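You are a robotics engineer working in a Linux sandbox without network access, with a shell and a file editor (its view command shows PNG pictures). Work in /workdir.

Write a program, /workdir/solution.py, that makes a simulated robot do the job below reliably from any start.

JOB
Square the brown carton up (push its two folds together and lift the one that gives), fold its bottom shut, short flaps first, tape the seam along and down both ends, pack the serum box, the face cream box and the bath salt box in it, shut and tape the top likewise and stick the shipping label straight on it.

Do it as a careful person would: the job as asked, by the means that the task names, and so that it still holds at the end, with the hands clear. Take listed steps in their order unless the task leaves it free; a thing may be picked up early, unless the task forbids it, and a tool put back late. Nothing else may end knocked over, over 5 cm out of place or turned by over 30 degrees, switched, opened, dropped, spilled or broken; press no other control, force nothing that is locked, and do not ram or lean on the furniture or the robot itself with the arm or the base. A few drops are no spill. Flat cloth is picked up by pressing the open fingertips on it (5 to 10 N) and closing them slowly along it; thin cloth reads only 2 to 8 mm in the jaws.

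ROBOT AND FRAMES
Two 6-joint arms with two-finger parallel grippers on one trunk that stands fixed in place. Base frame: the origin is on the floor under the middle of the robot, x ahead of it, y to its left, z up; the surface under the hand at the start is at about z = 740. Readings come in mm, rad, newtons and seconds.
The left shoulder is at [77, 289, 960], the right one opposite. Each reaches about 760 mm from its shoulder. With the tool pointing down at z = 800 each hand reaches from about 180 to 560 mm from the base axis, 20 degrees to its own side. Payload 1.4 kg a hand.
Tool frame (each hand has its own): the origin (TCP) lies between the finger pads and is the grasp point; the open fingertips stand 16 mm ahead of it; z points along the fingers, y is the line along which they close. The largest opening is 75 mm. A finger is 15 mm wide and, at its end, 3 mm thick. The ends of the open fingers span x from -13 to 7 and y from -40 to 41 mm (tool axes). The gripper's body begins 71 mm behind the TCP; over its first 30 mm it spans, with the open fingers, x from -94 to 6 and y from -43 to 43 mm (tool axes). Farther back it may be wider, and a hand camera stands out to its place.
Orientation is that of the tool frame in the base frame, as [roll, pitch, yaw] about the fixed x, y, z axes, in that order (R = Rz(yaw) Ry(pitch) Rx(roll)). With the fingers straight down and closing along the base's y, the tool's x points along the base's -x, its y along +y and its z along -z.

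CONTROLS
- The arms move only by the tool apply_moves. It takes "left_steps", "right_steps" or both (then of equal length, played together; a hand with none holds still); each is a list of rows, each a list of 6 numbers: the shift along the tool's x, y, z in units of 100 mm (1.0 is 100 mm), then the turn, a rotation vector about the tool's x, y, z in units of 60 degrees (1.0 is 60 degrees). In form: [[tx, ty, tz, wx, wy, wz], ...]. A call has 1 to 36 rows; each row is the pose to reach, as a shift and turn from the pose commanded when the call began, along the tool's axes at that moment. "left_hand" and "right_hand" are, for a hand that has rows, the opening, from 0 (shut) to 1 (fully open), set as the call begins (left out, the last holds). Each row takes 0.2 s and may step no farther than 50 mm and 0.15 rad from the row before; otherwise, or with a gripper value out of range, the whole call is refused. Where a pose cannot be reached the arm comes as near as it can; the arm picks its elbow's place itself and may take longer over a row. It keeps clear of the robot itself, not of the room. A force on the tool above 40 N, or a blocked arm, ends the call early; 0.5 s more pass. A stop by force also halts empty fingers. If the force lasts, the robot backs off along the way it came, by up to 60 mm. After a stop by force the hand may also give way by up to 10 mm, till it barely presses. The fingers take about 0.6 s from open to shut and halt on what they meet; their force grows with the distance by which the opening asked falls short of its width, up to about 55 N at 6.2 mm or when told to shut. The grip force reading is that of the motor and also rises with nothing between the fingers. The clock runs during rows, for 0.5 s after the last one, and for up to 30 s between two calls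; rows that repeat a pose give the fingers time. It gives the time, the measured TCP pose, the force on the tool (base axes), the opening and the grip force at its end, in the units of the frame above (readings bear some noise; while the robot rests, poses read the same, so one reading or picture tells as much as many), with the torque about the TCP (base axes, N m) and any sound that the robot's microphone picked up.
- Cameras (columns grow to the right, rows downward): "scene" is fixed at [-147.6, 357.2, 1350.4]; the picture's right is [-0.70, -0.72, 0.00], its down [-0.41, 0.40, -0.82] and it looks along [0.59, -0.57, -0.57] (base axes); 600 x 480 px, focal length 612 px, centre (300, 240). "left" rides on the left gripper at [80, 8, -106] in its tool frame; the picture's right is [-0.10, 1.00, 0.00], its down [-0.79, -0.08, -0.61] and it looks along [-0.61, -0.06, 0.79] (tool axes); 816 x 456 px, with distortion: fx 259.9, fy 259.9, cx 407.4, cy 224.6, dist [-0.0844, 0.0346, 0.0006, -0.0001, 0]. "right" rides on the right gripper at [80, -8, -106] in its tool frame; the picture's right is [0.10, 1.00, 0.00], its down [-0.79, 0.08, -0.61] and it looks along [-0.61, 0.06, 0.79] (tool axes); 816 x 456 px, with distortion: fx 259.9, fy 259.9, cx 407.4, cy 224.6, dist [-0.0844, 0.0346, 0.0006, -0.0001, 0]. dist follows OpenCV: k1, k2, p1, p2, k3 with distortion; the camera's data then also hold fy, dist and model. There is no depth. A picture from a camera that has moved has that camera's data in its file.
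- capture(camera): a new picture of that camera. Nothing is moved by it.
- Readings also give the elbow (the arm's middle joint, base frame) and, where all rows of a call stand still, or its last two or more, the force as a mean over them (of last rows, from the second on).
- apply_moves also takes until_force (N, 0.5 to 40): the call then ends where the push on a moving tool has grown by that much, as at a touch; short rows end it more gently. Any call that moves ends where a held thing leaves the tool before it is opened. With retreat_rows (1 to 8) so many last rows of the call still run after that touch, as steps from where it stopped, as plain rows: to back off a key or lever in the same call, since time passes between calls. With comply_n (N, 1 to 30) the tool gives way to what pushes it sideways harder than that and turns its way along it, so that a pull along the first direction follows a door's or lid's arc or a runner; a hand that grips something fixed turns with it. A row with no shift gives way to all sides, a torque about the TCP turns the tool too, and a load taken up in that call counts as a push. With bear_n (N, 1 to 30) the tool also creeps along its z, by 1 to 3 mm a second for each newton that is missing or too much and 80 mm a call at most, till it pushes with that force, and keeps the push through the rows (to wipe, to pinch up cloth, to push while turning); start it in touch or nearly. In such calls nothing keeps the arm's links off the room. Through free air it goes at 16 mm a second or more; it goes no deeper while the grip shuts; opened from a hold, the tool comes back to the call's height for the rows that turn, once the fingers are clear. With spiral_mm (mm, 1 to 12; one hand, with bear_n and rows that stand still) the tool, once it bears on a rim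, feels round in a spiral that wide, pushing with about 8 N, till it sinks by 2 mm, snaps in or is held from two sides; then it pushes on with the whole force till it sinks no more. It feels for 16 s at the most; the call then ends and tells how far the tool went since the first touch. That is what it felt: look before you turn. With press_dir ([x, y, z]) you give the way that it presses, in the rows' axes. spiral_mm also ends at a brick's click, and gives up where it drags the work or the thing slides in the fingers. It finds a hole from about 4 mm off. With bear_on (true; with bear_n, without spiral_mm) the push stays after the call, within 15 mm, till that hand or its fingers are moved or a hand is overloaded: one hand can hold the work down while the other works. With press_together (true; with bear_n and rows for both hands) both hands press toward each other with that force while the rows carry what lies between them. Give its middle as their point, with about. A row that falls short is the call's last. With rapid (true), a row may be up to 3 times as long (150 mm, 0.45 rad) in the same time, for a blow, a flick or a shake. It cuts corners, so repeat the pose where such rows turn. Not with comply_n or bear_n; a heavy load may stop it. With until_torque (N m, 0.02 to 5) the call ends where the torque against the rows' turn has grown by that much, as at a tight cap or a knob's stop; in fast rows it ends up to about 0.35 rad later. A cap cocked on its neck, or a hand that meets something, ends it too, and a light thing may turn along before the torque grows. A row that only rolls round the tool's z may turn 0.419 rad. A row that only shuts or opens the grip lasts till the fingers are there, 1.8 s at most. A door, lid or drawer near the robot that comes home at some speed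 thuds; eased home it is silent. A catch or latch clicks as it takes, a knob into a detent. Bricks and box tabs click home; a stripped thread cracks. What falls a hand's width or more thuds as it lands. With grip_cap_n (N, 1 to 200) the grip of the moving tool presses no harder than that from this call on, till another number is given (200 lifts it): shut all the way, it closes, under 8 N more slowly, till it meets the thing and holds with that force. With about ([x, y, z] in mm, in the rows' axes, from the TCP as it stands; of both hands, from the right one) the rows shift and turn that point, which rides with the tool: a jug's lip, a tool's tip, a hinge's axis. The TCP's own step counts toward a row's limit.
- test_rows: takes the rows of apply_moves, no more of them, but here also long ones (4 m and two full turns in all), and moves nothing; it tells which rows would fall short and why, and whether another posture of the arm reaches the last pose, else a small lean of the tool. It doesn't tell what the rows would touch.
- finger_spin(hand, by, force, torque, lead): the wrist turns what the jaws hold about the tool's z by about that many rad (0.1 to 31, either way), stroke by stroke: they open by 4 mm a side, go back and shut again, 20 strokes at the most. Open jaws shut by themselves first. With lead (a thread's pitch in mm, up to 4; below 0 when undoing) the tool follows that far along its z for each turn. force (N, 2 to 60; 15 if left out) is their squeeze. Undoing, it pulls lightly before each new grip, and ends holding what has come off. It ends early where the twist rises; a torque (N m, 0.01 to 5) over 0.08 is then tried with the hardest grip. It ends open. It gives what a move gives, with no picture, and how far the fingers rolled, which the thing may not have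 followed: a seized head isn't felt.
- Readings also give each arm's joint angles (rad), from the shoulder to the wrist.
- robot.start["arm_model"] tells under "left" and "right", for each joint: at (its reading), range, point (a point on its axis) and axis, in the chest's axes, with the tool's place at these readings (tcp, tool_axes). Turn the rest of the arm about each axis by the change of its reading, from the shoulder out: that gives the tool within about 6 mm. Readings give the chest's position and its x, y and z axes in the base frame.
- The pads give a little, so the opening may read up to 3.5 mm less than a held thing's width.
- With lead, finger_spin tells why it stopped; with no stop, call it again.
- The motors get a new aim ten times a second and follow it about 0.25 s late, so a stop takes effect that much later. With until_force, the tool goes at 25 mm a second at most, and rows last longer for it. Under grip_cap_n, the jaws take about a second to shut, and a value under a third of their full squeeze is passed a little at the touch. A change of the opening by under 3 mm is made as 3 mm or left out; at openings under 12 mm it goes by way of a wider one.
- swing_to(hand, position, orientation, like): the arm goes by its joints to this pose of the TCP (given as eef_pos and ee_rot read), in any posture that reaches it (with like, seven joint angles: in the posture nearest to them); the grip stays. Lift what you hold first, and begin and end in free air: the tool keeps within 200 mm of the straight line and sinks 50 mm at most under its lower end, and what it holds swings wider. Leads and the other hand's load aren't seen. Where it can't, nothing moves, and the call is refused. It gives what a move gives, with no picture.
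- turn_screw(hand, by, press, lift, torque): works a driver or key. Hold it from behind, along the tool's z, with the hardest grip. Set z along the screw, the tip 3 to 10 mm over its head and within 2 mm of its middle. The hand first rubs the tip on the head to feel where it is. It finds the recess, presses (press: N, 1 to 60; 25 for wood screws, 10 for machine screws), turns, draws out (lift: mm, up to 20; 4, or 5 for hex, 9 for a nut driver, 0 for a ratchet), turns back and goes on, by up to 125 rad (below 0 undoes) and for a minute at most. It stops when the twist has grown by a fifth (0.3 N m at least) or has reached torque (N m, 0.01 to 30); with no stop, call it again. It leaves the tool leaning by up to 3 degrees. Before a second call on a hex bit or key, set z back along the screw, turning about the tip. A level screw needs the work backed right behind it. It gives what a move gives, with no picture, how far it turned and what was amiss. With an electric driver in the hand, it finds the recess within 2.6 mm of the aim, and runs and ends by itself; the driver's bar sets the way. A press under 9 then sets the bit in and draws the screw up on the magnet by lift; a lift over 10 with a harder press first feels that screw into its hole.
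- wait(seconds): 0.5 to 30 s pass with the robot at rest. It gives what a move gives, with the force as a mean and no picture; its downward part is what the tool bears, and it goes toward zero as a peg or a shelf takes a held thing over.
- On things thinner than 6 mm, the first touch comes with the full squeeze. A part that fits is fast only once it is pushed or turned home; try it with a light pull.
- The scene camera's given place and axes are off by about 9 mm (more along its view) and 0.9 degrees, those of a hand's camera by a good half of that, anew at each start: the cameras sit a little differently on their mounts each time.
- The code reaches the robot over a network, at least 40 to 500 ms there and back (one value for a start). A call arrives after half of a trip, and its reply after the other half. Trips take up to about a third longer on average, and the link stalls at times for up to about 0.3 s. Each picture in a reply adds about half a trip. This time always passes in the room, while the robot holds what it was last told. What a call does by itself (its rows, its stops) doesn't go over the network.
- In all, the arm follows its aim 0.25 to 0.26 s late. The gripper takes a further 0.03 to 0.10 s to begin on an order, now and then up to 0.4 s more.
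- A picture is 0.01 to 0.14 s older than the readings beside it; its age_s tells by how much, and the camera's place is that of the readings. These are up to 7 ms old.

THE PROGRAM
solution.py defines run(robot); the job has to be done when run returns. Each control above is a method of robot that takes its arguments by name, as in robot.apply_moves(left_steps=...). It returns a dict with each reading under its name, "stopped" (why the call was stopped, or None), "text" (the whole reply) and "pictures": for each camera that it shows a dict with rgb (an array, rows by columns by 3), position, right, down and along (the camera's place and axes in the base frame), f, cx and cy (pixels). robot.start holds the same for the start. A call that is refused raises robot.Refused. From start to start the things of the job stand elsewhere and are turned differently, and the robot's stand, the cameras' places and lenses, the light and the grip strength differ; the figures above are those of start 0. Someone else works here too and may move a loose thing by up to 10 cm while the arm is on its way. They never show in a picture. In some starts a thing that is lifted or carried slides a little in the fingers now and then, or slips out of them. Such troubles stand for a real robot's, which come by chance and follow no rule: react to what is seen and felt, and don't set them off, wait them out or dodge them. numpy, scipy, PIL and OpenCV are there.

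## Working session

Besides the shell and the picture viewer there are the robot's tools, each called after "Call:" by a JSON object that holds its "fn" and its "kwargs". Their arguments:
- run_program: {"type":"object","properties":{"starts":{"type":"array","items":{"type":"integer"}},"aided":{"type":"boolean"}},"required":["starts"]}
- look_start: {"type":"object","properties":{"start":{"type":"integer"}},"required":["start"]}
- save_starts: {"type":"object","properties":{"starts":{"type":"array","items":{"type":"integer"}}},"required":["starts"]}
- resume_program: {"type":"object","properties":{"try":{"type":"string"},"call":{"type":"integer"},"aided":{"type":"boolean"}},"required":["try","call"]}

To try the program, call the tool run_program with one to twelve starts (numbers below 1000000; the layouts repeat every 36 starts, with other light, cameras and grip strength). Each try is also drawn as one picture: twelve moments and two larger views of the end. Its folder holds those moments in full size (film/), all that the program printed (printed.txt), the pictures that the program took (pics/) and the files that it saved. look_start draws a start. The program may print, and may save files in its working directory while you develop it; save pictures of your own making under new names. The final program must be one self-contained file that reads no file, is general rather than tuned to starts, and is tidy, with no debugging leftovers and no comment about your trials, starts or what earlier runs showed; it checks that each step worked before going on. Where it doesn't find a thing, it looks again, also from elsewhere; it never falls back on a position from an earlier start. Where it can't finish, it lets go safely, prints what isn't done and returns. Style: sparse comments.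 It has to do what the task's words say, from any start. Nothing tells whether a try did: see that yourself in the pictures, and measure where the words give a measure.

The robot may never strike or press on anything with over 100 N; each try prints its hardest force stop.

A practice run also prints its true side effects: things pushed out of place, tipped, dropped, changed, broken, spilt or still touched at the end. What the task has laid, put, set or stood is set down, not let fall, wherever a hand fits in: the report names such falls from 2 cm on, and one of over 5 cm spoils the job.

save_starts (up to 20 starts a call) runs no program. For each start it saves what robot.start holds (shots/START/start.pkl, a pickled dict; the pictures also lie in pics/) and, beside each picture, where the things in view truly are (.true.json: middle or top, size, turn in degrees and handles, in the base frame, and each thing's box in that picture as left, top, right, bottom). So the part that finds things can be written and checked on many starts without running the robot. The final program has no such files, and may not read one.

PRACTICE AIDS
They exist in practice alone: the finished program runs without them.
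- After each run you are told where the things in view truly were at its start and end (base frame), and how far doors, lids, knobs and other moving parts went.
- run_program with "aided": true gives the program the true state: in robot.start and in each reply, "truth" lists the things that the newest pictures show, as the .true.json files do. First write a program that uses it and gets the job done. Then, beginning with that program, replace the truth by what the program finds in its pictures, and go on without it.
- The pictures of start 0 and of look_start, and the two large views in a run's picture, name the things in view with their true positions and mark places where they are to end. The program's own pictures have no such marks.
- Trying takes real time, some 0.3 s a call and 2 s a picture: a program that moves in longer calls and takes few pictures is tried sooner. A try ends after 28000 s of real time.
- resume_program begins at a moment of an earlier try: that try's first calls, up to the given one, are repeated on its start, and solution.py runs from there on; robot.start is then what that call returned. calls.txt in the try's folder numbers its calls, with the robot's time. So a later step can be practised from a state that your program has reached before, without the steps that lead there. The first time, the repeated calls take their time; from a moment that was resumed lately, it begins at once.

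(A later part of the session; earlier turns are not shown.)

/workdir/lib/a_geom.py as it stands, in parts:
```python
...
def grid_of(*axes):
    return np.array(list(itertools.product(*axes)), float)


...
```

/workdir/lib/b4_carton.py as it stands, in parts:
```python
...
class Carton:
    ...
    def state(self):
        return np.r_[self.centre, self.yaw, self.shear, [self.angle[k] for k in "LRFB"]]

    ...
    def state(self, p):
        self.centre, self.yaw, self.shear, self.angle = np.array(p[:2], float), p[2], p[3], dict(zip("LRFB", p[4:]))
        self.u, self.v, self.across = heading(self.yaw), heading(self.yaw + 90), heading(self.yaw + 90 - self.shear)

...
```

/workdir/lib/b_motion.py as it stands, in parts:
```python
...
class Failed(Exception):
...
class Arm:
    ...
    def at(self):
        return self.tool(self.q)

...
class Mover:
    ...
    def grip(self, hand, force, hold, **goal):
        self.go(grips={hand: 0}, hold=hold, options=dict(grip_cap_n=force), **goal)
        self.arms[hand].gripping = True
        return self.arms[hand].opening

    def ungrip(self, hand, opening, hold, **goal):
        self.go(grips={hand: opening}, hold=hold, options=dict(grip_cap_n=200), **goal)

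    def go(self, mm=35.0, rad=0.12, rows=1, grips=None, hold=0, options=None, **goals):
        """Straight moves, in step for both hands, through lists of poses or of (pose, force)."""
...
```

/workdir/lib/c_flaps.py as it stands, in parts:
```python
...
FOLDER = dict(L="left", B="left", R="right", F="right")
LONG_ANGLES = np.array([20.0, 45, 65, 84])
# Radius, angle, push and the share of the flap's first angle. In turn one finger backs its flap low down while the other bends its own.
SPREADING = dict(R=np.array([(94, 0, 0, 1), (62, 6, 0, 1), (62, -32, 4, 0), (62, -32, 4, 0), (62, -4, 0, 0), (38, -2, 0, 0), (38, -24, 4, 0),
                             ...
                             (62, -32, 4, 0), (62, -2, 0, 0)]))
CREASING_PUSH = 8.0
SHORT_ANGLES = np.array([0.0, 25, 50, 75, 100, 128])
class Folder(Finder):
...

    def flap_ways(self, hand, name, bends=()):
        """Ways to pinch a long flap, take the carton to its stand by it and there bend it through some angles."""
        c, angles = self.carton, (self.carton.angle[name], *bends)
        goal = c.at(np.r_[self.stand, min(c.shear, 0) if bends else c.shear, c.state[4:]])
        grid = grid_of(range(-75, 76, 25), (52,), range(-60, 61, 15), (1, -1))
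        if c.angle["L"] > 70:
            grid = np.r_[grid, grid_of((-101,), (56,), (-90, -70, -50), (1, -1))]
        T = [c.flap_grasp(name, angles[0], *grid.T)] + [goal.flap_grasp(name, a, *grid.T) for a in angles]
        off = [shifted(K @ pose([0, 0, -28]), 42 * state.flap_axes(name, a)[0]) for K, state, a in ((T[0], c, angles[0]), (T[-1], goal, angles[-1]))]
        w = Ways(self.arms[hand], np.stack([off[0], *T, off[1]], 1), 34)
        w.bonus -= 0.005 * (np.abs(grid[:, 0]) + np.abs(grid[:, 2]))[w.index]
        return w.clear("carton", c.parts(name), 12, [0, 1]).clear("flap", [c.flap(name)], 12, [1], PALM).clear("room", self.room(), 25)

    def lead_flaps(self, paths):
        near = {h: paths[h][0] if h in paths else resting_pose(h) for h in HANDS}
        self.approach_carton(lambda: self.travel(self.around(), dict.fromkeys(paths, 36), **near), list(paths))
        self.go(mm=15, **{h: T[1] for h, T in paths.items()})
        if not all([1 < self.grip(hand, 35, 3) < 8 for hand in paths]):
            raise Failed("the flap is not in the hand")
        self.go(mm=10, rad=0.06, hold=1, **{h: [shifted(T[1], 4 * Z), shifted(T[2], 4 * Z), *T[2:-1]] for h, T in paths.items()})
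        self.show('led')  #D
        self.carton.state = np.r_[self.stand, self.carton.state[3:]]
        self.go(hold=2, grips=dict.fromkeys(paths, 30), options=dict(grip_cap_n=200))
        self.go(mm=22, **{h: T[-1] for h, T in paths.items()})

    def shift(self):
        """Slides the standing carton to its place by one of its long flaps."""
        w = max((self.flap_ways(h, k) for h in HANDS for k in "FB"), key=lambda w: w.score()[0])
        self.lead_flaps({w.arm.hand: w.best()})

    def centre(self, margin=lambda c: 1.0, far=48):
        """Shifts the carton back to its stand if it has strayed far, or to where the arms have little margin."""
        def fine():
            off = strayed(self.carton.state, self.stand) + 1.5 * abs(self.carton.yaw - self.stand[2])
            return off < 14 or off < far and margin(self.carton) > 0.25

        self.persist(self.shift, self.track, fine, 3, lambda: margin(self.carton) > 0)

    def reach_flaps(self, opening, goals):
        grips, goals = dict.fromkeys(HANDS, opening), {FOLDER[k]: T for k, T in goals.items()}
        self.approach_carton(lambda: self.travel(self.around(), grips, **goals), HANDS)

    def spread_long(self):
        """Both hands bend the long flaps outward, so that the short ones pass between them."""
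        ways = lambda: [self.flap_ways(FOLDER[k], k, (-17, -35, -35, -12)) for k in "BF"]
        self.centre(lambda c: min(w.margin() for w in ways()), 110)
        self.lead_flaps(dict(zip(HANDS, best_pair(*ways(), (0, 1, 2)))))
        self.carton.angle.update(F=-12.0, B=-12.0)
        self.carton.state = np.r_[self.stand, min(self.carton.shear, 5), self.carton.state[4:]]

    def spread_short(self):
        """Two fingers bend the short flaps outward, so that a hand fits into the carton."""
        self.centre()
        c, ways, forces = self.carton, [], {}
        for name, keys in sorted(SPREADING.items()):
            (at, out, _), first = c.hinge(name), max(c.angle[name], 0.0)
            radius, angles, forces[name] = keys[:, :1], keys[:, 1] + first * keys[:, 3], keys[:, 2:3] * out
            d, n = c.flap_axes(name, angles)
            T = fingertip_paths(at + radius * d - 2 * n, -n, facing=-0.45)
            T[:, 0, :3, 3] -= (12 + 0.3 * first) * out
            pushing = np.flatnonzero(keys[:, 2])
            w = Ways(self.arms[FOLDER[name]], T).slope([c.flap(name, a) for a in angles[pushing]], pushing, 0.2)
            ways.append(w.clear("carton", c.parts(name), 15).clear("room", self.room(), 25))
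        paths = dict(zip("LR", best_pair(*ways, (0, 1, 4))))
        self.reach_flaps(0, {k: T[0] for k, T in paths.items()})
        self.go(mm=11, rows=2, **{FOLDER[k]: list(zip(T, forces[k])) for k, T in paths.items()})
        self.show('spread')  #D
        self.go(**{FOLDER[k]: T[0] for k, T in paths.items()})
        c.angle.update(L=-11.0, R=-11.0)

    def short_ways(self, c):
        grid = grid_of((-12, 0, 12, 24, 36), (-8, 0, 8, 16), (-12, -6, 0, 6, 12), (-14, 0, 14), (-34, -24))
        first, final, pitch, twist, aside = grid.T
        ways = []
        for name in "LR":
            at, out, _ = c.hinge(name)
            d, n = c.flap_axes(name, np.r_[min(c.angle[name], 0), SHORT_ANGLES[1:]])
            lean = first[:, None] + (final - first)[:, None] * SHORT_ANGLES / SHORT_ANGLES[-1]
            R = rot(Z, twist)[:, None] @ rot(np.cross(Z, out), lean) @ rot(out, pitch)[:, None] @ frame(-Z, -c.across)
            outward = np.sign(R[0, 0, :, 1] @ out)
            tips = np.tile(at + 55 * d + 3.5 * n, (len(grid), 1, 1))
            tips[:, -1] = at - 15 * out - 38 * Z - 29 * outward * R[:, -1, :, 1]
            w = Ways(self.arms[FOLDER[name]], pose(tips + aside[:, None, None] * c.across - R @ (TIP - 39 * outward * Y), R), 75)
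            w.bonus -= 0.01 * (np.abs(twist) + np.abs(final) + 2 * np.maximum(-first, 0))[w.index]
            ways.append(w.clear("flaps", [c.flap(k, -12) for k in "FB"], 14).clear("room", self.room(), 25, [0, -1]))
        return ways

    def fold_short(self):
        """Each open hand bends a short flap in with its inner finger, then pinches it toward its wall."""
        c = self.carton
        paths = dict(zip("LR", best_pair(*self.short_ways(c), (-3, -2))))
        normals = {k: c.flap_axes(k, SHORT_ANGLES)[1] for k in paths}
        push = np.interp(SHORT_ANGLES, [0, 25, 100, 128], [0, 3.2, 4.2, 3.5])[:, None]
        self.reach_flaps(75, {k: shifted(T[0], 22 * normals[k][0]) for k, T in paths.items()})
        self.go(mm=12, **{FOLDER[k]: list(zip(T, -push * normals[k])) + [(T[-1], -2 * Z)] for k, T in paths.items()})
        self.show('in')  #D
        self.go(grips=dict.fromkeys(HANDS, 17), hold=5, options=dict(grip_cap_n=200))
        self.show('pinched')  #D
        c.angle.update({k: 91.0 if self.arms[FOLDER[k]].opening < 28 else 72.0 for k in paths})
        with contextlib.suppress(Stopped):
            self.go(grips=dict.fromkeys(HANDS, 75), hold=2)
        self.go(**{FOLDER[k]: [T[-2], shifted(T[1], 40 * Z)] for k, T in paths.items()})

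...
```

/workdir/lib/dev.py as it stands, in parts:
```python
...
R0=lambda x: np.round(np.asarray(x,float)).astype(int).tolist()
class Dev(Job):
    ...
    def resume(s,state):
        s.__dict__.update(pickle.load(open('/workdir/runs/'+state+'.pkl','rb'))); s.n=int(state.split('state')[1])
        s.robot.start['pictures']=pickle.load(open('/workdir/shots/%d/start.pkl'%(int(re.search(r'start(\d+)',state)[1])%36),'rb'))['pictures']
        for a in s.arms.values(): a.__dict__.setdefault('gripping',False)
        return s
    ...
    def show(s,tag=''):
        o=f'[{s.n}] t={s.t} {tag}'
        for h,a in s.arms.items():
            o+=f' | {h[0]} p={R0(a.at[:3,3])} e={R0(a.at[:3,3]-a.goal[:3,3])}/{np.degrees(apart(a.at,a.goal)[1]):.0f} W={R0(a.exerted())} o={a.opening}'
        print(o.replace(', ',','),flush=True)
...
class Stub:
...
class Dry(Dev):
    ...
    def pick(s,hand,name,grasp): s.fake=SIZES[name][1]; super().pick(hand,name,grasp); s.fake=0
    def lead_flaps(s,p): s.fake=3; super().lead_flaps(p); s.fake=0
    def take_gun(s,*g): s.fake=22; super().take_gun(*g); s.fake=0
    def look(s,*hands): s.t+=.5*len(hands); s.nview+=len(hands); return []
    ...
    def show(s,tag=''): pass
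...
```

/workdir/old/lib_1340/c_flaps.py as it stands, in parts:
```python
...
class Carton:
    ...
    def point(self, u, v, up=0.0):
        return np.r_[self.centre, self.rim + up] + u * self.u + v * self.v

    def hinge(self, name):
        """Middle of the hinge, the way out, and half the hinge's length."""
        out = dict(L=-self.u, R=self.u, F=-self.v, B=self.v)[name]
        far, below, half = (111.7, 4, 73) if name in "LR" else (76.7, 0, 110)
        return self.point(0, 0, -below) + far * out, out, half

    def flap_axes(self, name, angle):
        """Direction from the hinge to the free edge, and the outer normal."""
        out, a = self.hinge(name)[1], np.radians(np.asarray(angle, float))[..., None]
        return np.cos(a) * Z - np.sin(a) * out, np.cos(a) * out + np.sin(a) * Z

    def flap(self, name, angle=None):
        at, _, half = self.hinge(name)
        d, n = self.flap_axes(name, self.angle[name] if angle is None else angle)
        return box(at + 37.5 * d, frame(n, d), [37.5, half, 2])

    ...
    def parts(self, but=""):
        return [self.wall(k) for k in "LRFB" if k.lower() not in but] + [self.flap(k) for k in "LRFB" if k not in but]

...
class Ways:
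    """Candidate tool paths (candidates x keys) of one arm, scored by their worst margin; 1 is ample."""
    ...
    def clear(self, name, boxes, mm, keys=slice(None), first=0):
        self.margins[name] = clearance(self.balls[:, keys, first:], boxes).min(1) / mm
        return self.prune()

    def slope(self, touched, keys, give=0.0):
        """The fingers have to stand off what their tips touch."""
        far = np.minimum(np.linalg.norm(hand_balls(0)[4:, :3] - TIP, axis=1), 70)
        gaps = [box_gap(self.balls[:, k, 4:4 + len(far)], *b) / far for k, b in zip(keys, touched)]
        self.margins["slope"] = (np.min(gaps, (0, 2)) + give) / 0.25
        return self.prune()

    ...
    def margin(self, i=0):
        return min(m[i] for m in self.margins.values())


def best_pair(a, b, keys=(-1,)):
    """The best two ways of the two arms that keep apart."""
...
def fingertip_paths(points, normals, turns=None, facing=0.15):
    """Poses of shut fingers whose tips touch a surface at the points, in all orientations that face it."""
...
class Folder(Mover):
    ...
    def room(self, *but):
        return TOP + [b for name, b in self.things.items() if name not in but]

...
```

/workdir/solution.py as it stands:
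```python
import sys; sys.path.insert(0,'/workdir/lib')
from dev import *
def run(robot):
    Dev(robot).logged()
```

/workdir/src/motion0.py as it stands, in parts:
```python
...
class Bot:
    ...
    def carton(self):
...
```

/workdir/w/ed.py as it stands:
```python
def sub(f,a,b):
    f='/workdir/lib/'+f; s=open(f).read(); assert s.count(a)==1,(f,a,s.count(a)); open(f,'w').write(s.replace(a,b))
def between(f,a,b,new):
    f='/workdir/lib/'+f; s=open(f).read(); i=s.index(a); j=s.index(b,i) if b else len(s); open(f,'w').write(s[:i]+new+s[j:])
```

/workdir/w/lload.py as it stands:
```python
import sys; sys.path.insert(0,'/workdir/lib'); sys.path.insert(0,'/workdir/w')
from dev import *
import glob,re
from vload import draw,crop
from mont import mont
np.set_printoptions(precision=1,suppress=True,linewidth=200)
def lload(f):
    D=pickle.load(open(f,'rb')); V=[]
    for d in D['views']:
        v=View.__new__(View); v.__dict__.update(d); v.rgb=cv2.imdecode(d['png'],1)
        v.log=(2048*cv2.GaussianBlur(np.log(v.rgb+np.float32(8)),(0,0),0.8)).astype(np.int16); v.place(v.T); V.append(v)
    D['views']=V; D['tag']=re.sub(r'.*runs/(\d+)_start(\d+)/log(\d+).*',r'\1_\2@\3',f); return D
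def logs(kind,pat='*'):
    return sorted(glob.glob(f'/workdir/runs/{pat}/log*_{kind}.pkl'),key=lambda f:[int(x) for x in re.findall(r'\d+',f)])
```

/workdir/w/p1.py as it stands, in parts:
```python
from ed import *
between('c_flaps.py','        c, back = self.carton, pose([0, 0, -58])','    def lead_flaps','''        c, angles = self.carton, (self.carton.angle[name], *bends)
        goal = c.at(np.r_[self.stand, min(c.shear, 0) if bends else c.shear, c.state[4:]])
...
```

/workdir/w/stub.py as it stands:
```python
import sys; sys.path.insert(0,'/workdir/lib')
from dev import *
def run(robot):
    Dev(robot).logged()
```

```bash
cd /workdir; cat lib/f_turn.py; cat lib/i_label.py; cat w/t_sp2.py
```

```text
from d_tape import *


# ---------------------------------------------------------------- turning and shifting the carton

MOVABLE = ("flat carton", *SIZES)
CORNERS = np.array([[x, y, z] for x in (-113.5, 113.5) for y in (-78.5, 78.5) for z in (-54, 126)])
STANDS = grid_of((452, 462, 476, 490), (-210, -232, -254, -276), (-45, -48, -52))


def rolled(yaw, roll):
    """The carton's axes; at a roll of 90 it stands bottom up, at 180 it lies open to the robot."""
    return rot(heading(yaw), -roll) @ np.column_stack([heading(yaw), -Z, heading(yaw + 90)])


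def resting(corners, R):
    return TABLE - (corners @ R.T)[:, 2].min()


def ground_balls(u0, u1, v0, v1, up=10.0):
    """Small spheres along the outline of a rectangle."""
    P = pieces(rectangle(u0, u1, v0, v1, up))[0]
    return np.c_[P, np.full(len(P), 5.0)]


def tipping_grasps():
    """The grasps of the upper flap (first lean, skew, flip, aside) with which only the fingers touch the carton."""
    grid, c = grid_of((8, 16, 24, 34, 46), (-45, -30, -21, -12, 0, 12, 21, 30), (1, -1), (-18, 0, 18)), Carton(np.zeros(3), 0.0)
    R = rot(Y, grid[:, 1]) @ frame(-Z, -grid[:, 2:3] * X)
    balls = moved_balls(pose([0, 76.75, 58] + grid[:, 3:] * X, R), hand_balls(3))
    return grid[np.minimum(clearance(balls, [c.flap(k) for k in "LR"]), clearance(balls[:, PALM:], [c.flap("B")])) > 10]


TIPPING = tipping_grasps()


class Turner(Taper):
    def best_stand(self, rim):
        """The place of the standing carton at which both arms fold and tape it best."""
        def margin(p):
            c = Carton(p, rim, F=-10, B=-10)
            run = self.tape_run(c)
            return min(w.margin() for w in (*self.short_ways(c), self.long_ways(c, "B"), self.hold_ways(c, run), self.beside_ways(c, run)))

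        places, self.places = self.places, {name: p for name, p in self.places.items() if name not in MOVABLE}
        gap = clearance(moved_balls(placed(STANDS), ground_balls(-114, 114, -79, 79)), self.things()) / 45
        free = np.flatnonzero(gap > min(1, gap.max()) - 0.5)
        margins = np.minimum([margin(p) for p in STANDS[free]], gap[free])
        self.places = places
        trace('stand', rim, STANDS[free[margins.argmax()]], margins.max(), gap[free[margins.argmax()]])  #D
        return STANDS[free[margins.argmax()]]

    def tip_ways(self, place, rim, *but):
        """The hand's way from the upper flap of the lying carton: through the air, and then about the carton's foot."""
        first, skew, flip, aside = TIPPING.T
        foot = np.array([0, -78.5, TABLE + 50 - rim])
        start, end = (np.r_[(p[:2] + (rolled(p[2], roll) @ foot)[:2]), p[2]] for p, roll in ((place, 180), (self.stands[rim], 270)))
        keys = []
        for roll, bend, share, lift in ((0, 0, 0, 0), (0, 0.7 * first, 0, 0), (first + 2, 0, 0.1, 22), (38 + first / 4, 0, 0.6, 32), (58, 0, 0.9, 26),
                                        (75, 0, 1, 12), (82, -4, 1, -1), (90, -10, 1, -1)):
            x, y, yaw = start + (end - start) * share
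            K, D, H = (rolled(yaw, 180 + a + 0 * first) for a in (roll, roll + bend, np.maximum(roll + bend, first)))
            R = rot(H[:, :, 1], skew) @ frame(-H[:, :, 2], -flip[:, None] * H[:, :, 0])
            T = pose([x, y, TABLE + lift] + K @ ([0, 76.75, 50.5] - foot) + 58 * D[:, :, 2] + aside[:, None] * K[:, :, 0], R)
            keys += [T] if keys else [T @ pose([0, 0, -55]), T]
        w = Ways(self.right, np.stack(keys, 1), 40)
        w.bonus -= (0.015 * first + 0.005 * np.abs(skew) + 0.005 * np.abs(aside))[w.index]
        return w.clear("room", self.room(*but), 25)

    def tip_up(self):
        """Takes the lying carton by its upper flap and stands it up, that flap on top."""
        c = self.carton
        T = self.tip_ways(c.state[:3], c.rim).best()
        self.approach_carton(lambda: self.reach("right", T[0], 46), ["right"])
        self.go(mm=15, right=T[1])
        self.grip("right", 30, 1, rows=3, right=T[1:3])
        self.show('gripped')  #D
        self.go(mm=16, rad=0.08, hold=1, right=[(K, f * Z) for K, f in zip(T[3:], (1.5, 1.5, 1.5, 1.5, 0, -3))])
        self.show('stands')  #D
        self.carton = Carton(self.stand, c.rim)
        self.ungrip("right", 40, 3, right=T[-1])
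        self.go(mm=20, right=T[-1] @ pose([0, 0, -65]))

    def lying_place(self, *but):
        """Where the carton can be laid down and taken up again."""
        P = grid_of(np.arange(max(self.edge + 135, 440), 545, 20), np.arange(-300, -110, 30), (-90, -78, -65))
        margin = np.minimum(clearance(moved_balls(placed(P), ground_balls(-125, 125, -140, 75)), self.things(*but)) / 30, 1.2)
        cost = np.linalg.norm(P - self.stands[ON_BOTTOM], axis=1) / 500
        for i in np.flatnonzero(margin > 0.5 * margin.max()):
            margin[i] = min(margin[i], self.tip_ways(P[i], ON_BOTTOM, *but).margin())
        trace('lying', P[np.argmax(margin - cost)], margin[np.argmax(margin - cost)])  #D
        return P[np.argmax(margin - cost)]

    def lay_over(self, place, squeeze=5.0):
        """Pinches both end walls and rolls the carton away from the robot onto its side."""
        c, pivot, yaw = self.carton, np.array([0.0, 50.0, 6.0]), place[2]
        end = place[:2] + (rolled(yaw, 180) @ pivot)[:2]
        stages = [(c.centre + (rolled(c.yaw, 90) @ pivot)[:2], c.yaw, 90, 0)]
        stages += [(end + s * heading(yaw + 90)[:2], yaw, roll, push)
                   for roll, s, push in ((90, -105, 0), (108, -105, 0.3), (128, -58, 1), (150, 8, 1), (165, 12, 0.3), (180, 0, 0.3))]
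        P = np.array([np.r_[p, resting(CORNERS - pivot, rolled(y, roll))] for p, y, roll, _ in stages])
        yaws, rolls, push = np.array([s[1:] for s in stages], float).T
        walls = [box(p + rolled(y, r) @ ([0, 0, 36] - pivot), rolled(y, r), [113.5, 85, 95]) for p, y, r in zip(P, yaws, rolls)]
        along = np.interp(rolls, [90, 140, 180], [-0.6, 0.4, 0])
        turns = np.array([rot(Z, k * (yaws - yaw)) @ rot(heading(yaw), -a * along) for k in (1, 0.6) for a in (0, 20, 40)])
        paths, out = {}, {h: -SIDE[h] * heading(yaws) for h in HANDS}
        for h, n in out.items():
            w = Ways(self.arms[h], fingertip_paths(P + 113.5 * n, n, turns, 0.2))
            w.margins["corner"] = np.abs(dot(w.T[..., :3, 1], n)).min(1) / 0.4
            w.bonus += 0.6 * rotvec(w.T[:, 1, :3, :3] @ np.swapaxes(w.T[:, 3, :3, :3], 1, 2)) @ heading(yaw)
            paths[h] = w.slope(walls, range(len(P))).clear("room", self.room(), 20).best()
        near = {h: shifted(T[0], 30 * out[h][0]) for h, T in paths.items()}
        self.approach_carton(lambda: self.travel(self.around(), dict.fromkeys(HANDS, 0), **near), HANDS)
        self.go(mm=12, **{h: shifted(T[0], 3 * out[h][0]) for h, T in paths.items()})
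        keys = {h: [(T, -squeeze * n - p * Z) for T, n, p in zip(paths[h], out[h], push)] for h in HANDS}
        self.go(rows=4, hold=1, **{h: k[0] for h, k in keys.items()})
        self.show('pinch')  #D
        self.carton = Lying(place, ON_BOTTOM)
        self.go(mm=16, hold=1, **{h: k[1:] for h, k in keys.items()})
        self.show('lying')  #D
        self.go(rows=3, **{h: [T[-1], shifted(T[-1], 30 * out[h][-1] + 10 * Z)] for h, T in paths.items()})

    def stand_up(self):
        lying = self.carton
        self.persist(self.tip_up, lambda: self.track(lying), lambda: not isinstance(self.carton, Lying))

    def turn_over(self):
        standing, place = self.carton, self.lying_place()
        self.persist(lambda: self.lay_over(place), lambda: self.track(standing), lambda: isinstance(self.carton, Lying))
        self.stand_up()
from h_square import *


# ---------------------------------------------------------------- the label

# The fingers' way as (ahead, up): off the feeder from the label's free end, and down onto the flap from the carton's middle.
PEEL = np.array([(0, 1), (-10, 21), (-40, 51), (-100, 71)], float)
LAY = np.array([(-42, 97), (-42, 60), (-52, 37), (-57, 22), (-85, 18), (-120, 42)], float)
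LABEL_BESIDE = 37.0
LABEL_GRASPS = grid_of((22, 16), (-45, -30, -15, 0, 15, 30, 45), (1, -1))


class Labeller(Squarer):
    def label_poses(self, start, way, keys):
        pitch, twist, flip = LABEL_GRASPS.T
        side = np.cross(Z, way)
        R = frame(rot(side, pitch) @ way, flip[:, None] * side) @ rot(Y, twist)
        return pose(start + keys[:, :1] * way + keys[:, 1:] * Z, R[:, None])

    def peel_poses(self):
        p = self.places["label"]
        T = self.label_poses(put(placed(p), [-59, 0, 76]), heading(p[2]), PEEL)
        return np.concatenate([T[:, :1] @ pose([0, 0, -50]), T], 1)

    def lay_label(self):
        """Peels the label off its feeder and lays it along the far flap, its hanging end first."""
        c = self.carton
        lay = self.label_poses(c.point(0, LABEL_BESIDE), c.u, LAY)
        w = Ways(self.left, np.concatenate([self.peel_poses(), lay], 1), 26)
        w.bonus = np.abs(LABEL_GRASPS[w.index]) @ [0.03, -0.008, 0]
        w.clear("room", TOP + c.bulk(), 12, slice(5)).clear("things", self.things("label"), 12, slice(5)).best()
        lay, peel = lay[w.index[0]], lambda: self.peel_poses()[w.index[0]]
        self.approach("label", lambda: self.reach("left", peel()[0], 26), ["left"], 16)
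        self.go(mm=12, hold=1, left=[peel()[0], peel()[1]])
        self.grip("left", 200, 3)
        self.show('label pinched')  #D
        self.go(mm=8, left=list(peel()[2:]))
        self.left.hold(np.array([[x, 0, z, 30.0] for x in (-20, 20) for z in (50, 100)]))
        try:
            self.go(left=shifted(self.left.goal, 50 * Z))
            self.travel(self.around(), left=lay[0])
            self.go(mm=8, hold=1, left=list(lay[1:4]))
            self.show('label down')  #D
        finally:
            self.left.release()
        self.go(grips=dict(left=14), hold=2)
        self.go(mm=8, left=list(lay[4:]))

    def find_label(self):
        """The label's place on the carton, if it lies there."""
        c, shape = self.carton, label_shape(ON_BOTTOM - TABLE + 2, 0.0)
        views = self.sight(corners(*c.bulk()[0], 0), rise=70)
        plain = [v.filtered("plain") for v in views]
        p, score = search(plain, shape, np.r_[c.point(0, LABEL_BESIDE)[:2], c.yaw], 70, 45, 1)[0]
        p, share, _ = fit(plain, shape.model, p, shape.spread)
        trace('label on carton', (p[:2] - c.centre) @ np.c_[c.u, c.v][:2], p[2] - c.yaw, share, score)  #D
        self.label_place = p if share > 0.3 and score > 0.5 else None

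    def press_label(self):
        points = put(placed(self.label_place, ON_BOTTOM + 2), [[x, 0, 0] for x in (42, 0, -42)])
        ways = [Ways(arm, fingertip_paths(points, np.tile(Z, (3, 1)), facing=0.7)) for arm in self.arms.values()]
        for w in ways:
            w.bonus = -w.T[:, 0, 2, 2]
            w.slope([self.carton.bulk()[0]] * 3, range(3)).clear("room", self.room(), 25)
        w = max(ways, key=lambda w: w.score()[0])
        hand, keys = w.arm.hand, w.best()
        self.reach(hand, shifted(keys[0], 30 * Z), 0)
        for T in keys:
            self.go(mm=12, rows=2, **{hand: [shifted(T, 18 * Z), T, (T, -7 * Z), (T, -7 * Z), T, shifted(T, 18 * Z)]})

    def label(self):
        def review():
            self.find_label()
            if self.label_place is None:
                self.locate("label")

        self.label_place = None
        self.persist(self.lay_label, review, lambda: self.label_place is not None, 3)
        self.persist(self.press_label, self.find_label)
from lload import *
def ways(self,hand,name,bends=()):
    c, angles = self.carton, (self.carton.angle[name], *bends)
    goal = c.at(np.r_[self.stand, min(c.shear, 0) if bends else c.shear, c.state[4:]])
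    grid = grid_of(range(-50, 51, 25), (56,), range(-75, 76, 15), (1, -1))
    T = [c.flap_grasp(name, angles[0], *grid.T)] + [goal.flap_grasp(name, a, *grid.T) for a in angles]
    off = [shifted(K @ pose([0, 0, -28]), 42 * state.flap_axes(name, a)[0]) for K, state, a in ((T[0], c, angles[0]), (T[-1], goal, angles[-1]))]
    w = Ways(self.arms[hand], np.stack([off[0], *T, off[1]], 1), 34)
    w.bonus -= 0.005 * (np.abs(grid[:, 0]) + np.abs(grid[:, 2]))[w.index]
    w.clear("carton", c.parts(name), 12, [0, 1]).clear("flap", [c.flap(name)], 12, [1], PALM).clear("room", self.room(), 25).clear("bent",goal.parts(name),12,slice(2,None))
    w.grid=grid
    return w
for r,n in (('49',211),('4',261),('42',206),('8',204),('23',214),('9',222)):
    j=Dev(Stub()).resume(f'093_start{r}/state{n}'); print(r,j.stand)
    for bends in ((-16,-32,-32,-11),):
        W=[ways(j,FOLDER[k],k,bends) for k in 'LR']
        for w in W: trace(w,w.grid[w.index[0]])
        try: best_pair(*W,(0,1,2))
        except Failed: print('fail')
```

```bash
cd /workdir/w; python - <<'E'
from ed import *
between('c_flaps.py','# Radius, angle, push and the share','CREASING_PUSH','''SPREAD_ANGLES, SPREAD_PUSH = np.array([-14.0, -32, -32, -10]), np.array([3.0, 4, 4, 0])
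''')
between('c_flaps.py','    def flap_ways(','        if c.angle["L"] > 70','''    def flap_ways(self, hand, name, place, bends=()):
        """Ways to pinch a flap, take the carton to a place by it and there bend it through some angles."""
        c, angles = self.carton, (self.carton.angle[name], *bends)
        goal = c.at(np.r_[place, min(c.shear, 0) if bends else c.shear, c.state[4:]])
        grid = grid_of(range(-75, 76, 25) if name in "FB" else (-25, 0, 25), (52,), range(-60, 61, 15), (1, -1))
''')
sub('c_flaps.py','self.flap_ways(h, k) for h','self.flap_ways(h, k, self.stand) for h')
sub('c_flaps.py','self.flap_ways(FOLDER[k], k, (-17','self.flap_ways(FOLDER[k], k, self.stand, (-17')
between('c_flaps.py','    def spread_short(','    def short_ways(','''    def finger_ways(self, c):
        """Ways for a finger of the left hand to come down inside its short flap and push it outward."""
        angles = np.r_[[max(c.angle["L"], 0) + 10] * 2, SPREAD_ANGLES]
        d, n = c.flap_axes("L", angles)
        T = fingertip_paths(c.hinge("L")[0] + 60 * d - 2 * n, -n, facing=-0.45)
        T[:, 0, :3, 3] += 36 * Z + 5 * c.u
        w = Ways(self.left, T).slope([c.flap("L", a) for a in angles[2:5]], (2, 3, 4), 0.1)
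        return w.clear("carton", c.parts("L"), 15).clear("room", self.room(), 25)

    def spread_short(self):
        """The right hand bends a short flap outward while the left pushes the other, so that a hand fits into the carton."""
        ways = lambda c: [self.finger_ways(c), self.flap_ways("right", "R", c.state[:3], tuple(SPREAD_ANGLES))]
        self.centre(lambda c: min(w.margin() for w in ways(c)))
        c = self.carton
        L, R = best_pair(*ways(c), (0, 1, 2))
        self.reach_flaps(dict(left=0, right=36), dict(L=L[0], R=R[0]))
        self.go(mm=15, left=L[1], right=R[1])
        self.pinch(["right"])
        push = np.outer(SPREAD_PUSH, c.u)
        self.go(mm=10, rad=0.06, rows=2, left=list(zip(L[2:], -push)), right=list(zip(R[3:-1], push)))
        self.show('spread')  #D
        c.angle.update(L=-11.0, R=-11.0)
        self.ungrip("right", 30, 2)
        self.go(mm=22, left=L[0], right=R[-1])

''')
sub('c_flaps.py','''        if not all([1 < self.grip(hand, 35, 3) < 8 for hand in paths]):
            raise Failed("the flap is not in the hand")
''','''        self.pinch(paths)
''')
sub('c_flaps.py','''    def lead_flaps(self, paths):
''','''    def pinch(self, hands):
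        if not all([1 < self.grip(hand, 35, 3) < 8 for hand in hands]):
            raise Failed("the flap is not in the hand")

    def lead_flaps(self, paths):
''')
sub('c_flaps.py','''    def reach_flaps(self, opening, goals):
        grips, goals = dict.fromkeys(HANDS, opening), {FOLDER[k]: T for k, T in goals.items()}
''','''    def reach_flaps(self, grips, goals):
        goals = {FOLDER[k]: T for k, T in goals.items()}
''')
sub('c_flaps.py','self.reach_flaps(75, ','self.reach_flaps(dict.fromkeys(HANDS, 75), ')
sub('dev.py','''    def lead_flaps(s,p): s.fake=3; super().lead_flaps(p); s.fake=0
''','''    def pinch(s,p): s.fake=3; super().pinch(p); s.fake=0
''')
E
cat > t_sp3.py <<'E'
from lload import *
for r,n in (('49',211),('4',261),('42',206),('8',204),('23',214),('9',222)):
    j=Dev(Stub()).resume(f'093_start{r}/state{n}'); c=j.carton; print(r,j.stand,R0(c.state))
    for c in (c,c.at(np.r_[j.stand,0,3,3,-12,-12]),c.at(np.r_[j.stand,0,14,10,-12,-12])):
        j.carton=c
        W=[j.finger_ways(c), j.flap_ways("right", "R", c.state[:3], tuple(SPREAD_ANGLES))]
        try: 
            L,R=best_pair(*W,(0,1,2)); F=np.c_[c.u,c.v,Z]; print('   Lz',np.round(L[1][:3,2]@F,2).tolist(),'Lx',np.round(L[1][:3,0]@F,2).tolist(),'Rz',np.round(R[1][:3,2]@F,2).tolist(),R0((R[1][:3,3]-c.point(0,0))@F))
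        except Failed: print('fail')
E
python t_sp3.py
```

```text
49 [ 490. -232.  -45.] [490, -232, -45, -2, 0, 1, -12, -12]
    pair 182 l:reac1.8,trun16.2,slop0.5,cart1.9,room2.4 r:reac1.3,trun16.2,cart1.3,flap1.0,room3.8
   Lz [0.38, -0.78, -0.5] Lx [0.11, 0.58, -0.81] Rz [-0.02, 0.87, -0.5] [111, 0, 48]
    pair 174 l:reac1.2,trun16.2,slop0.7,cart0.6,room1.0 r:reac1.6,trun16.2,cart1.3,flap1.0,room3.8
   Lz [0.3, -0.9, -0.31] Lx [0.25, 0.39, -0.89] Rz [0.03, 0.87, -0.5] [109, 0, 48]
    pair 153 l:reac0.7,trun16.2,slop0.7,cart-0.1,room0.8 r:reac1.6,trun16.0,cart1.0,flap1.0,room3.8
fail
4 [ 452. -276.  -45.] [452, -276, -45, -2, 2, -3, -12, -12]
    pair 184 l:reac1.7,trun16.2,slop0.5,cart1.9,room2.3 r:reac1.7,trun16.2,cart1.4,flap1.0,room2.6
   Lz [0.38, -0.78, -0.5] Lx [0.11, 0.58, -0.81] Rz [-0.06, 0.86, -0.5] [114, 0, 48]
    pair 174 l:reac1.5,trun16.2,slop0.7,cart0.6,room0.8 r:reac1.7,trun15.7,cart1.3,flap1.0,room2.6
   Lz [0.3, -0.9, -0.31] Lx [0.25, 0.39, -0.89] Rz [0.03, 0.87, -0.5] [109, 0, 48]
    pair 154 l:reac1.3,trun16.2,slop0.7,cart-0.1,room0.8 r:reac1.7,trun14.1,cart1.0,flap1.0,room2.6
fail
42 [ 476. -254.  -45.] [476, -254, -45, -2, 0, 1, -12, -12]
    pair 181 l:reac1.7,trun16.2,slop0.5,cart1.9,room2.2 r:reac1.2,trun16.2,cart1.3,flap1.0,room2.9
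   Lz [0.38, -0.78, -0.5] Lx [0.11, 0.58, -0.81] Rz [-0.03, 0.87, -0.5] [111, 0, 48]
    pair 173 l:reac1.2,trun16.2,slop0.7,cart0.6,room0.8 r:reac1.6,trun16.2,cart1.3,flap1.0,room3.0
   Lz [0.3, -0.9, -0.31] Lx [0.25, 0.39, -0.89] Rz [0.03, 0.87, -0.5] [109, 0, 48]
    pair 145 l:reac0.0,trun16.2,slop0.6,cart-0.0,room0.6 r:reac1.6,trun15.4,cart1.0,flap1.0,room3.0
fail
8 [ 490. -210.  -45.] [490, -210, -45, 0, -1, -2, -12, -12]
    pair 187 l:reac1.4,trun16.2,slop0.7,cart0.8,room3.9 r:reac1.7,trun16.2,cart1.4,flap1.0,room3.0
   Lz [0.3, -0.9, -0.31] Lx [0.25, 0.39, -0.89] Rz [-0.01, 0.87, -0.5] [113, 0, 48]
    pair 176 l:reac1.4,trun16.2,slop0.7,cart0.6,room3.9 r:reac1.7,trun16.2,cart1.3,flap1.0,room3.0
   Lz [0.3, -0.9, -0.31] Lx [0.25, 0.39, -0.89] Rz [0.03, 0.87, -0.5] [109, 0, 48]
    pair 137 l:reac0.3,trun16.2,slop0.6,cart-0.0,room3.6 r:reac1.7,trun15.4,cart1.0,flap1.0,room3.0
fail
23 [ 476. -232.  -45.] [476, -232, -45, -2, -3, 4, -12, -12]
    pair 174 l:reac2.1,trun15.1,slop0.5,cart2.2,room2.6 r:reac1.8,trun16.2,cart1.2,flap1.0,room3.2
   Lz [0.38, -0.78, -0.5] Lx [0.42, 0.63, -0.66] Rz [0.01, 0.87, -0.5] [108, 0, 48]
    pair 170 l:reac1.3,trun16.2,slop0.7,cart0.6,room0.8 r:reac1.8,trun16.2,cart1.3,flap1.0,room3.2
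   Lz [0.3, -0.9, -0.31] Lx [0.25, 0.39, -0.89] Rz [0.03, 0.87, -0.5] [109, 0, 48]
    pair 146 l:reac1.1,trun16.2,slop0.7,cart-0.1,room0.8 r:reac1.8,trun15.5,cart1.0,flap1.0,room3.2
fail
9 [ 490. -232.  -45.] [490, -232, -45, -3, 1, -3, -12, -12]
    pair 178 l:reac1.7,trun16.2,slop0.5,cart1.9,room4.8 r:reac1.1,trun16.2,cart1.4,flap1.0,room2.2
   Lz [0.38, -0.78, -0.5] Lx [0.11, 0.58, -0.81] Rz [-0.07, 0.86, -0.5] [114, 0, 48]
    pair 164 l:reac1.3,trun16.2,slop0.7,cart0.6,room3.9 r:reac1.8,trun16.2,cart1.3,flap1.0,room2.2
   Lz [0.3, -0.9, -0.31] Lx [0.25, 0.39, -0.89] Rz [0.03, 0.87, -0.5] [109, 0, 48]
    pair 143 l:reac0.8,trun16.2,slop0.7,cart-0.1,room3.8 r:reac1.8,trun16.0,cart1.0,flap1.0,room2.2
fail
```

```bash
cd /workdir/w; python - <<'E'
from ed import *
sub('c_flaps.py','''        w = Ways(self.left, T).slope([c.flap("L", a) for a in angles[2:5]], (2, 3, 4), 0.1)
        return w.clear("carton", c.parts("L"), 15).clear("room", self.room(), 25)
''','''        w = Ways(self.left, T)
        w.bonus -= w.T[:, 0, 2, 2]
        return w.slope([c.flap("L", angles[3])], [3], 0.2).clear("carton", c.parts("L"), 15).clear("room", self.room(), 25)
''')
sub('c_flaps.py','''[max(c.angle["L"], 0) + 10] * 2''','''[np.clip(c.angle["L"], 0, 12) + 10] * 2''')
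sub('c_flaps.py','facing=-0.45)\n        T[:, 0, :3, 3] += 36','facing=-0.5 - angles[0] / 150)\n        T[:, 0, :3, 3] += 36')
E
python t_sp3.py
```

```text
49 [ 490. -232.  -45.] [490, -232, -45, -2, 0, 1, -12, -12]
    pair 171 l:reac1.7,trun16.2,slop1.3,cart3.1,room4.0 r:reac1.3,trun16.2,cart1.3,flap1.0,room3.8
   Lz [0.44, -0.6, -0.67] Lx [-0.02, 0.74, -0.68] Rz [-0.02, 0.87, -0.5] [111, 0, 48]
    pair 159 l:reac1.5,trun16.2,slop1.3,cart3.1,room3.9 r:reac1.6,trun16.2,cart1.3,flap1.0,room3.8
   Lz [0.44, -0.6, -0.67] Lx [-0.02, 0.74, -0.68] Rz [0.03, 0.87, -0.5] [109, 0, 48]
    pair 138 l:reac0.8,trun13.3,slop1.6,cart3.4,room5.9 r:reac1.6,trun16.0,cart1.0,flap1.0,room3.8
   Lz [0.37, -0.46, -0.81] Lx [0.5, 0.83, -0.24] Rz [0.09, 0.87, -0.49] [103, 0, 47]
4 [ 452. -276.  -45.] [452, -276, -45, -2, 2, -3, -12, -12]
    pair 171 l:reac1.2,trun15.1,slop1.3,cart3.0,room3.7 r:reac1.7,trun16.2,cart1.4,flap1.0,room2.6
   Lz [0.44, -0.6, -0.67] Lx [-0.02, 0.74, -0.68] Rz [-0.06, 0.86, -0.5] [114, 0, 48]
    pair 169 l:reac2.0,trun13.1,slop1.1,cart2.7,room4.1 r:reac1.7,trun15.7,cart1.3,flap1.0,room2.6
   Lz [0.44, -0.6, -0.67] Lx [0.29, 0.8, -0.53] Rz [0.03, 0.87, -0.5] [109, 0, 48]
    pair 156 l:reac2.1,trun14.3,slop1.0,cart1.6,room2.6 r:reac1.7,trun14.1,cart1.0,flap1.0,room2.6
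   Lz [0.38, -0.78, -0.5] Lx [0.42, 0.63, -0.66] Rz [0.09, 0.87, -0.49] [103, 0, 47]
42 [ 476. -254.  -45.] [476, -254, -45, -2, 0, 1, -12, -12]
    pair 171 l:reac1.4,trun15.6,slop1.3,cart3.1,room3.7 r:reac1.2,trun16.2,cart1.3,flap1.0,room2.9
   Lz [0.44, -0.6, -0.67] Lx [-0.02, 0.74, -0.68] Rz [-0.03, 0.87, -0.5] [111, 0, 48]
    pair 158 l:reac1.2,trun15.6,slop1.3,cart3.1,room3.7 r:reac1.6,trun16.2,cart1.3,flap1.0,room3.0
   Lz [0.44, -0.6, -0.67] Lx [-0.02, 0.74, -0.68] Rz [0.03, 0.87, -0.5] [109, 0, 48]
    pair 153 l:reac2.0,trun14.8,slop1.0,cart1.6,room2.6 r:reac1.6,trun15.4,cart1.0,flap1.0,room3.0
   Lz [0.38, -0.78, -0.5] Lx [0.42, 0.63, -0.66] Rz [0.09, 0.87, -0.49] [103, 0, 47]
8 [ 490. -210.  -45.] [490, -210, -45, 0, -1, -2, -12, -12]
    pair 106 l:reac1.4,trun9.6,slop1.9,cart2.0,room6.0 r:reac1.7,trun16.2,cart1.4,flap1.0,room3.0
   Lz [0.39, 0.1, -0.91] Lx [0.35, 0.9, 0.25] Rz [-0.01, 0.87, -0.5] [113, 0, 48]
    pair 156 l:reac1.5,trun13.8,slop1.7,cart3.3,room6.0 r:reac1.7,trun16.2,cart1.3,flap1.0,room3.0
   Lz [0.37, -0.46, -0.81] Lx [0.2, 0.89, -0.41] Rz [0.03, 0.87, -0.5] [109, 0, 48]
    pair 122 l:reac1.1,trun13.8,slop1.7,cart3.1,room6.0 r:reac1.7,trun15.4,cart1.0,flap1.0,room3.0
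   Lz [0.37, -0.46, -0.81] Lx [0.2, 0.89, -0.41] Rz [0.09, 0.87, -0.49] [103, 0, 47]
23 [ 476. -232.  -45.] [476, -232, -45, -2, -3, 4, -12, -12]
    pair 151 l:reac1.8,trun15.9,slop1.3,cart3.1,room3.1 r:reac1.8,trun16.2,cart1.2,flap1.0,room3.2
   Lz [0.44, -0.6, -0.67] Lx [-0.02, 0.74, -0.68] Rz [0.01, 0.87, -0.5] [108, 0, 48]
    pair 149 l:reac1.7,trun16.0,slop1.3,cart3.1,room3.0 r:reac1.8,trun16.2,cart1.3,flap1.0,room3.2
   Lz [0.44, -0.6, -0.67] Lx [-0.02, 0.74, -0.68] Rz [0.03, 0.87, -0.5] [109, 0, 48]
    pair 130 l:reac0.9,trun12.6,slop1.6,cart3.4,room5.4 r:reac1.8,trun15.5,cart1.0,flap1.0,room3.2
   Lz [0.37, -0.46, -0.81] Lx [0.5, 0.83, -0.24] Rz [0.09, 0.87, -0.49] [103, 0, 47]
9 [ 490. -232.  -45.] [490, -232, -45, -3, 1, -3, -12, -12]
    pair 177 l:reac1.6,trun16.2,slop1.3,cart3.1,room5.9 r:reac1.1,trun16.2,cart1.4,flap1.0,room2.2
   Lz [0.44, -0.6, -0.67] Lx [-0.02, 0.74, -0.68] Rz [-0.07, 0.86, -0.5] [114, 0, 48]
    pair 153 l:reac1.5,trun16.2,slop1.3,cart3.1,room5.9 r:reac1.8,trun16.2,cart1.3,flap1.0,room2.2
   Lz [0.44, -0.6, -0.67] Lx [-0.02, 0.74, -0.68] Rz [0.03, 0.87, -0.5] [109, 0, 48]
    pair 127 l:reac0.9,trun13.2,slop1.6,cart3.4,room6.0 r:reac1.8,trun16.0,cart1.0,flap1.0,room2.2
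   Lz [0.37, -0.46, -0.81] Lx [0.5, 0.83, -0.24] Rz [0.09, 0.87, -0.49] [103, 0, 47]
```

```bash
cd /workdir; cat w/dryall.sh; bash w/dryall.sh 0 4 6 23 2>&1 | tail -40
```

```text
cd /workdir; for k in ${@:-0 1 3 4 6 9 11 17 22 23 30 32}; do python lib/dev.py $k; done > w/dryA.txt 2>&1; grep -E "layout|RETRY|failed|CURVE|flat | stand |views|Error" w/dryA.txt | cut -c1-120 | tr '\n' ' ' | sed 's/######## /\n/g; s/, /,/g; s/  */ /g; s/\.0//g'; echo

layout 0 stand 917 [452,-210,-48] 0.9 2 stand 843 [490,-232,-45] 1 1.2 flat [471,-199,-131] [463,-224,-74] 1.3 views 78 calls 252 t 743.1 
layout 4 stand 917 [452,-254,-45] 0.4 0.4 stand 843 [452,-276,-52] 0.5 0.5 flat [407,-317,-90] [414,-340,-77] 1 views 78 calls 250 t 730.9 
layout 6 stand 917 [452,-232,-48] 0.6 0.6 stand 843 [476,-254,-45] 0.7 0.8 flat [420,-288,-68] [430,-299,-79] 1 views 77 calls 242 t 710.4 
layout 23 stand 917 [452,-232,-48] 0.9 1.1 stand 843 [476,-232,-45] 0.8 0.9 flat [335,-254,-57] [414,-299,-74] 1.1 views 78 calls 250 t 733.5 
```

```bash
cd /workdir; cp w/stub.py solution.py
```

```text
(no output)
```

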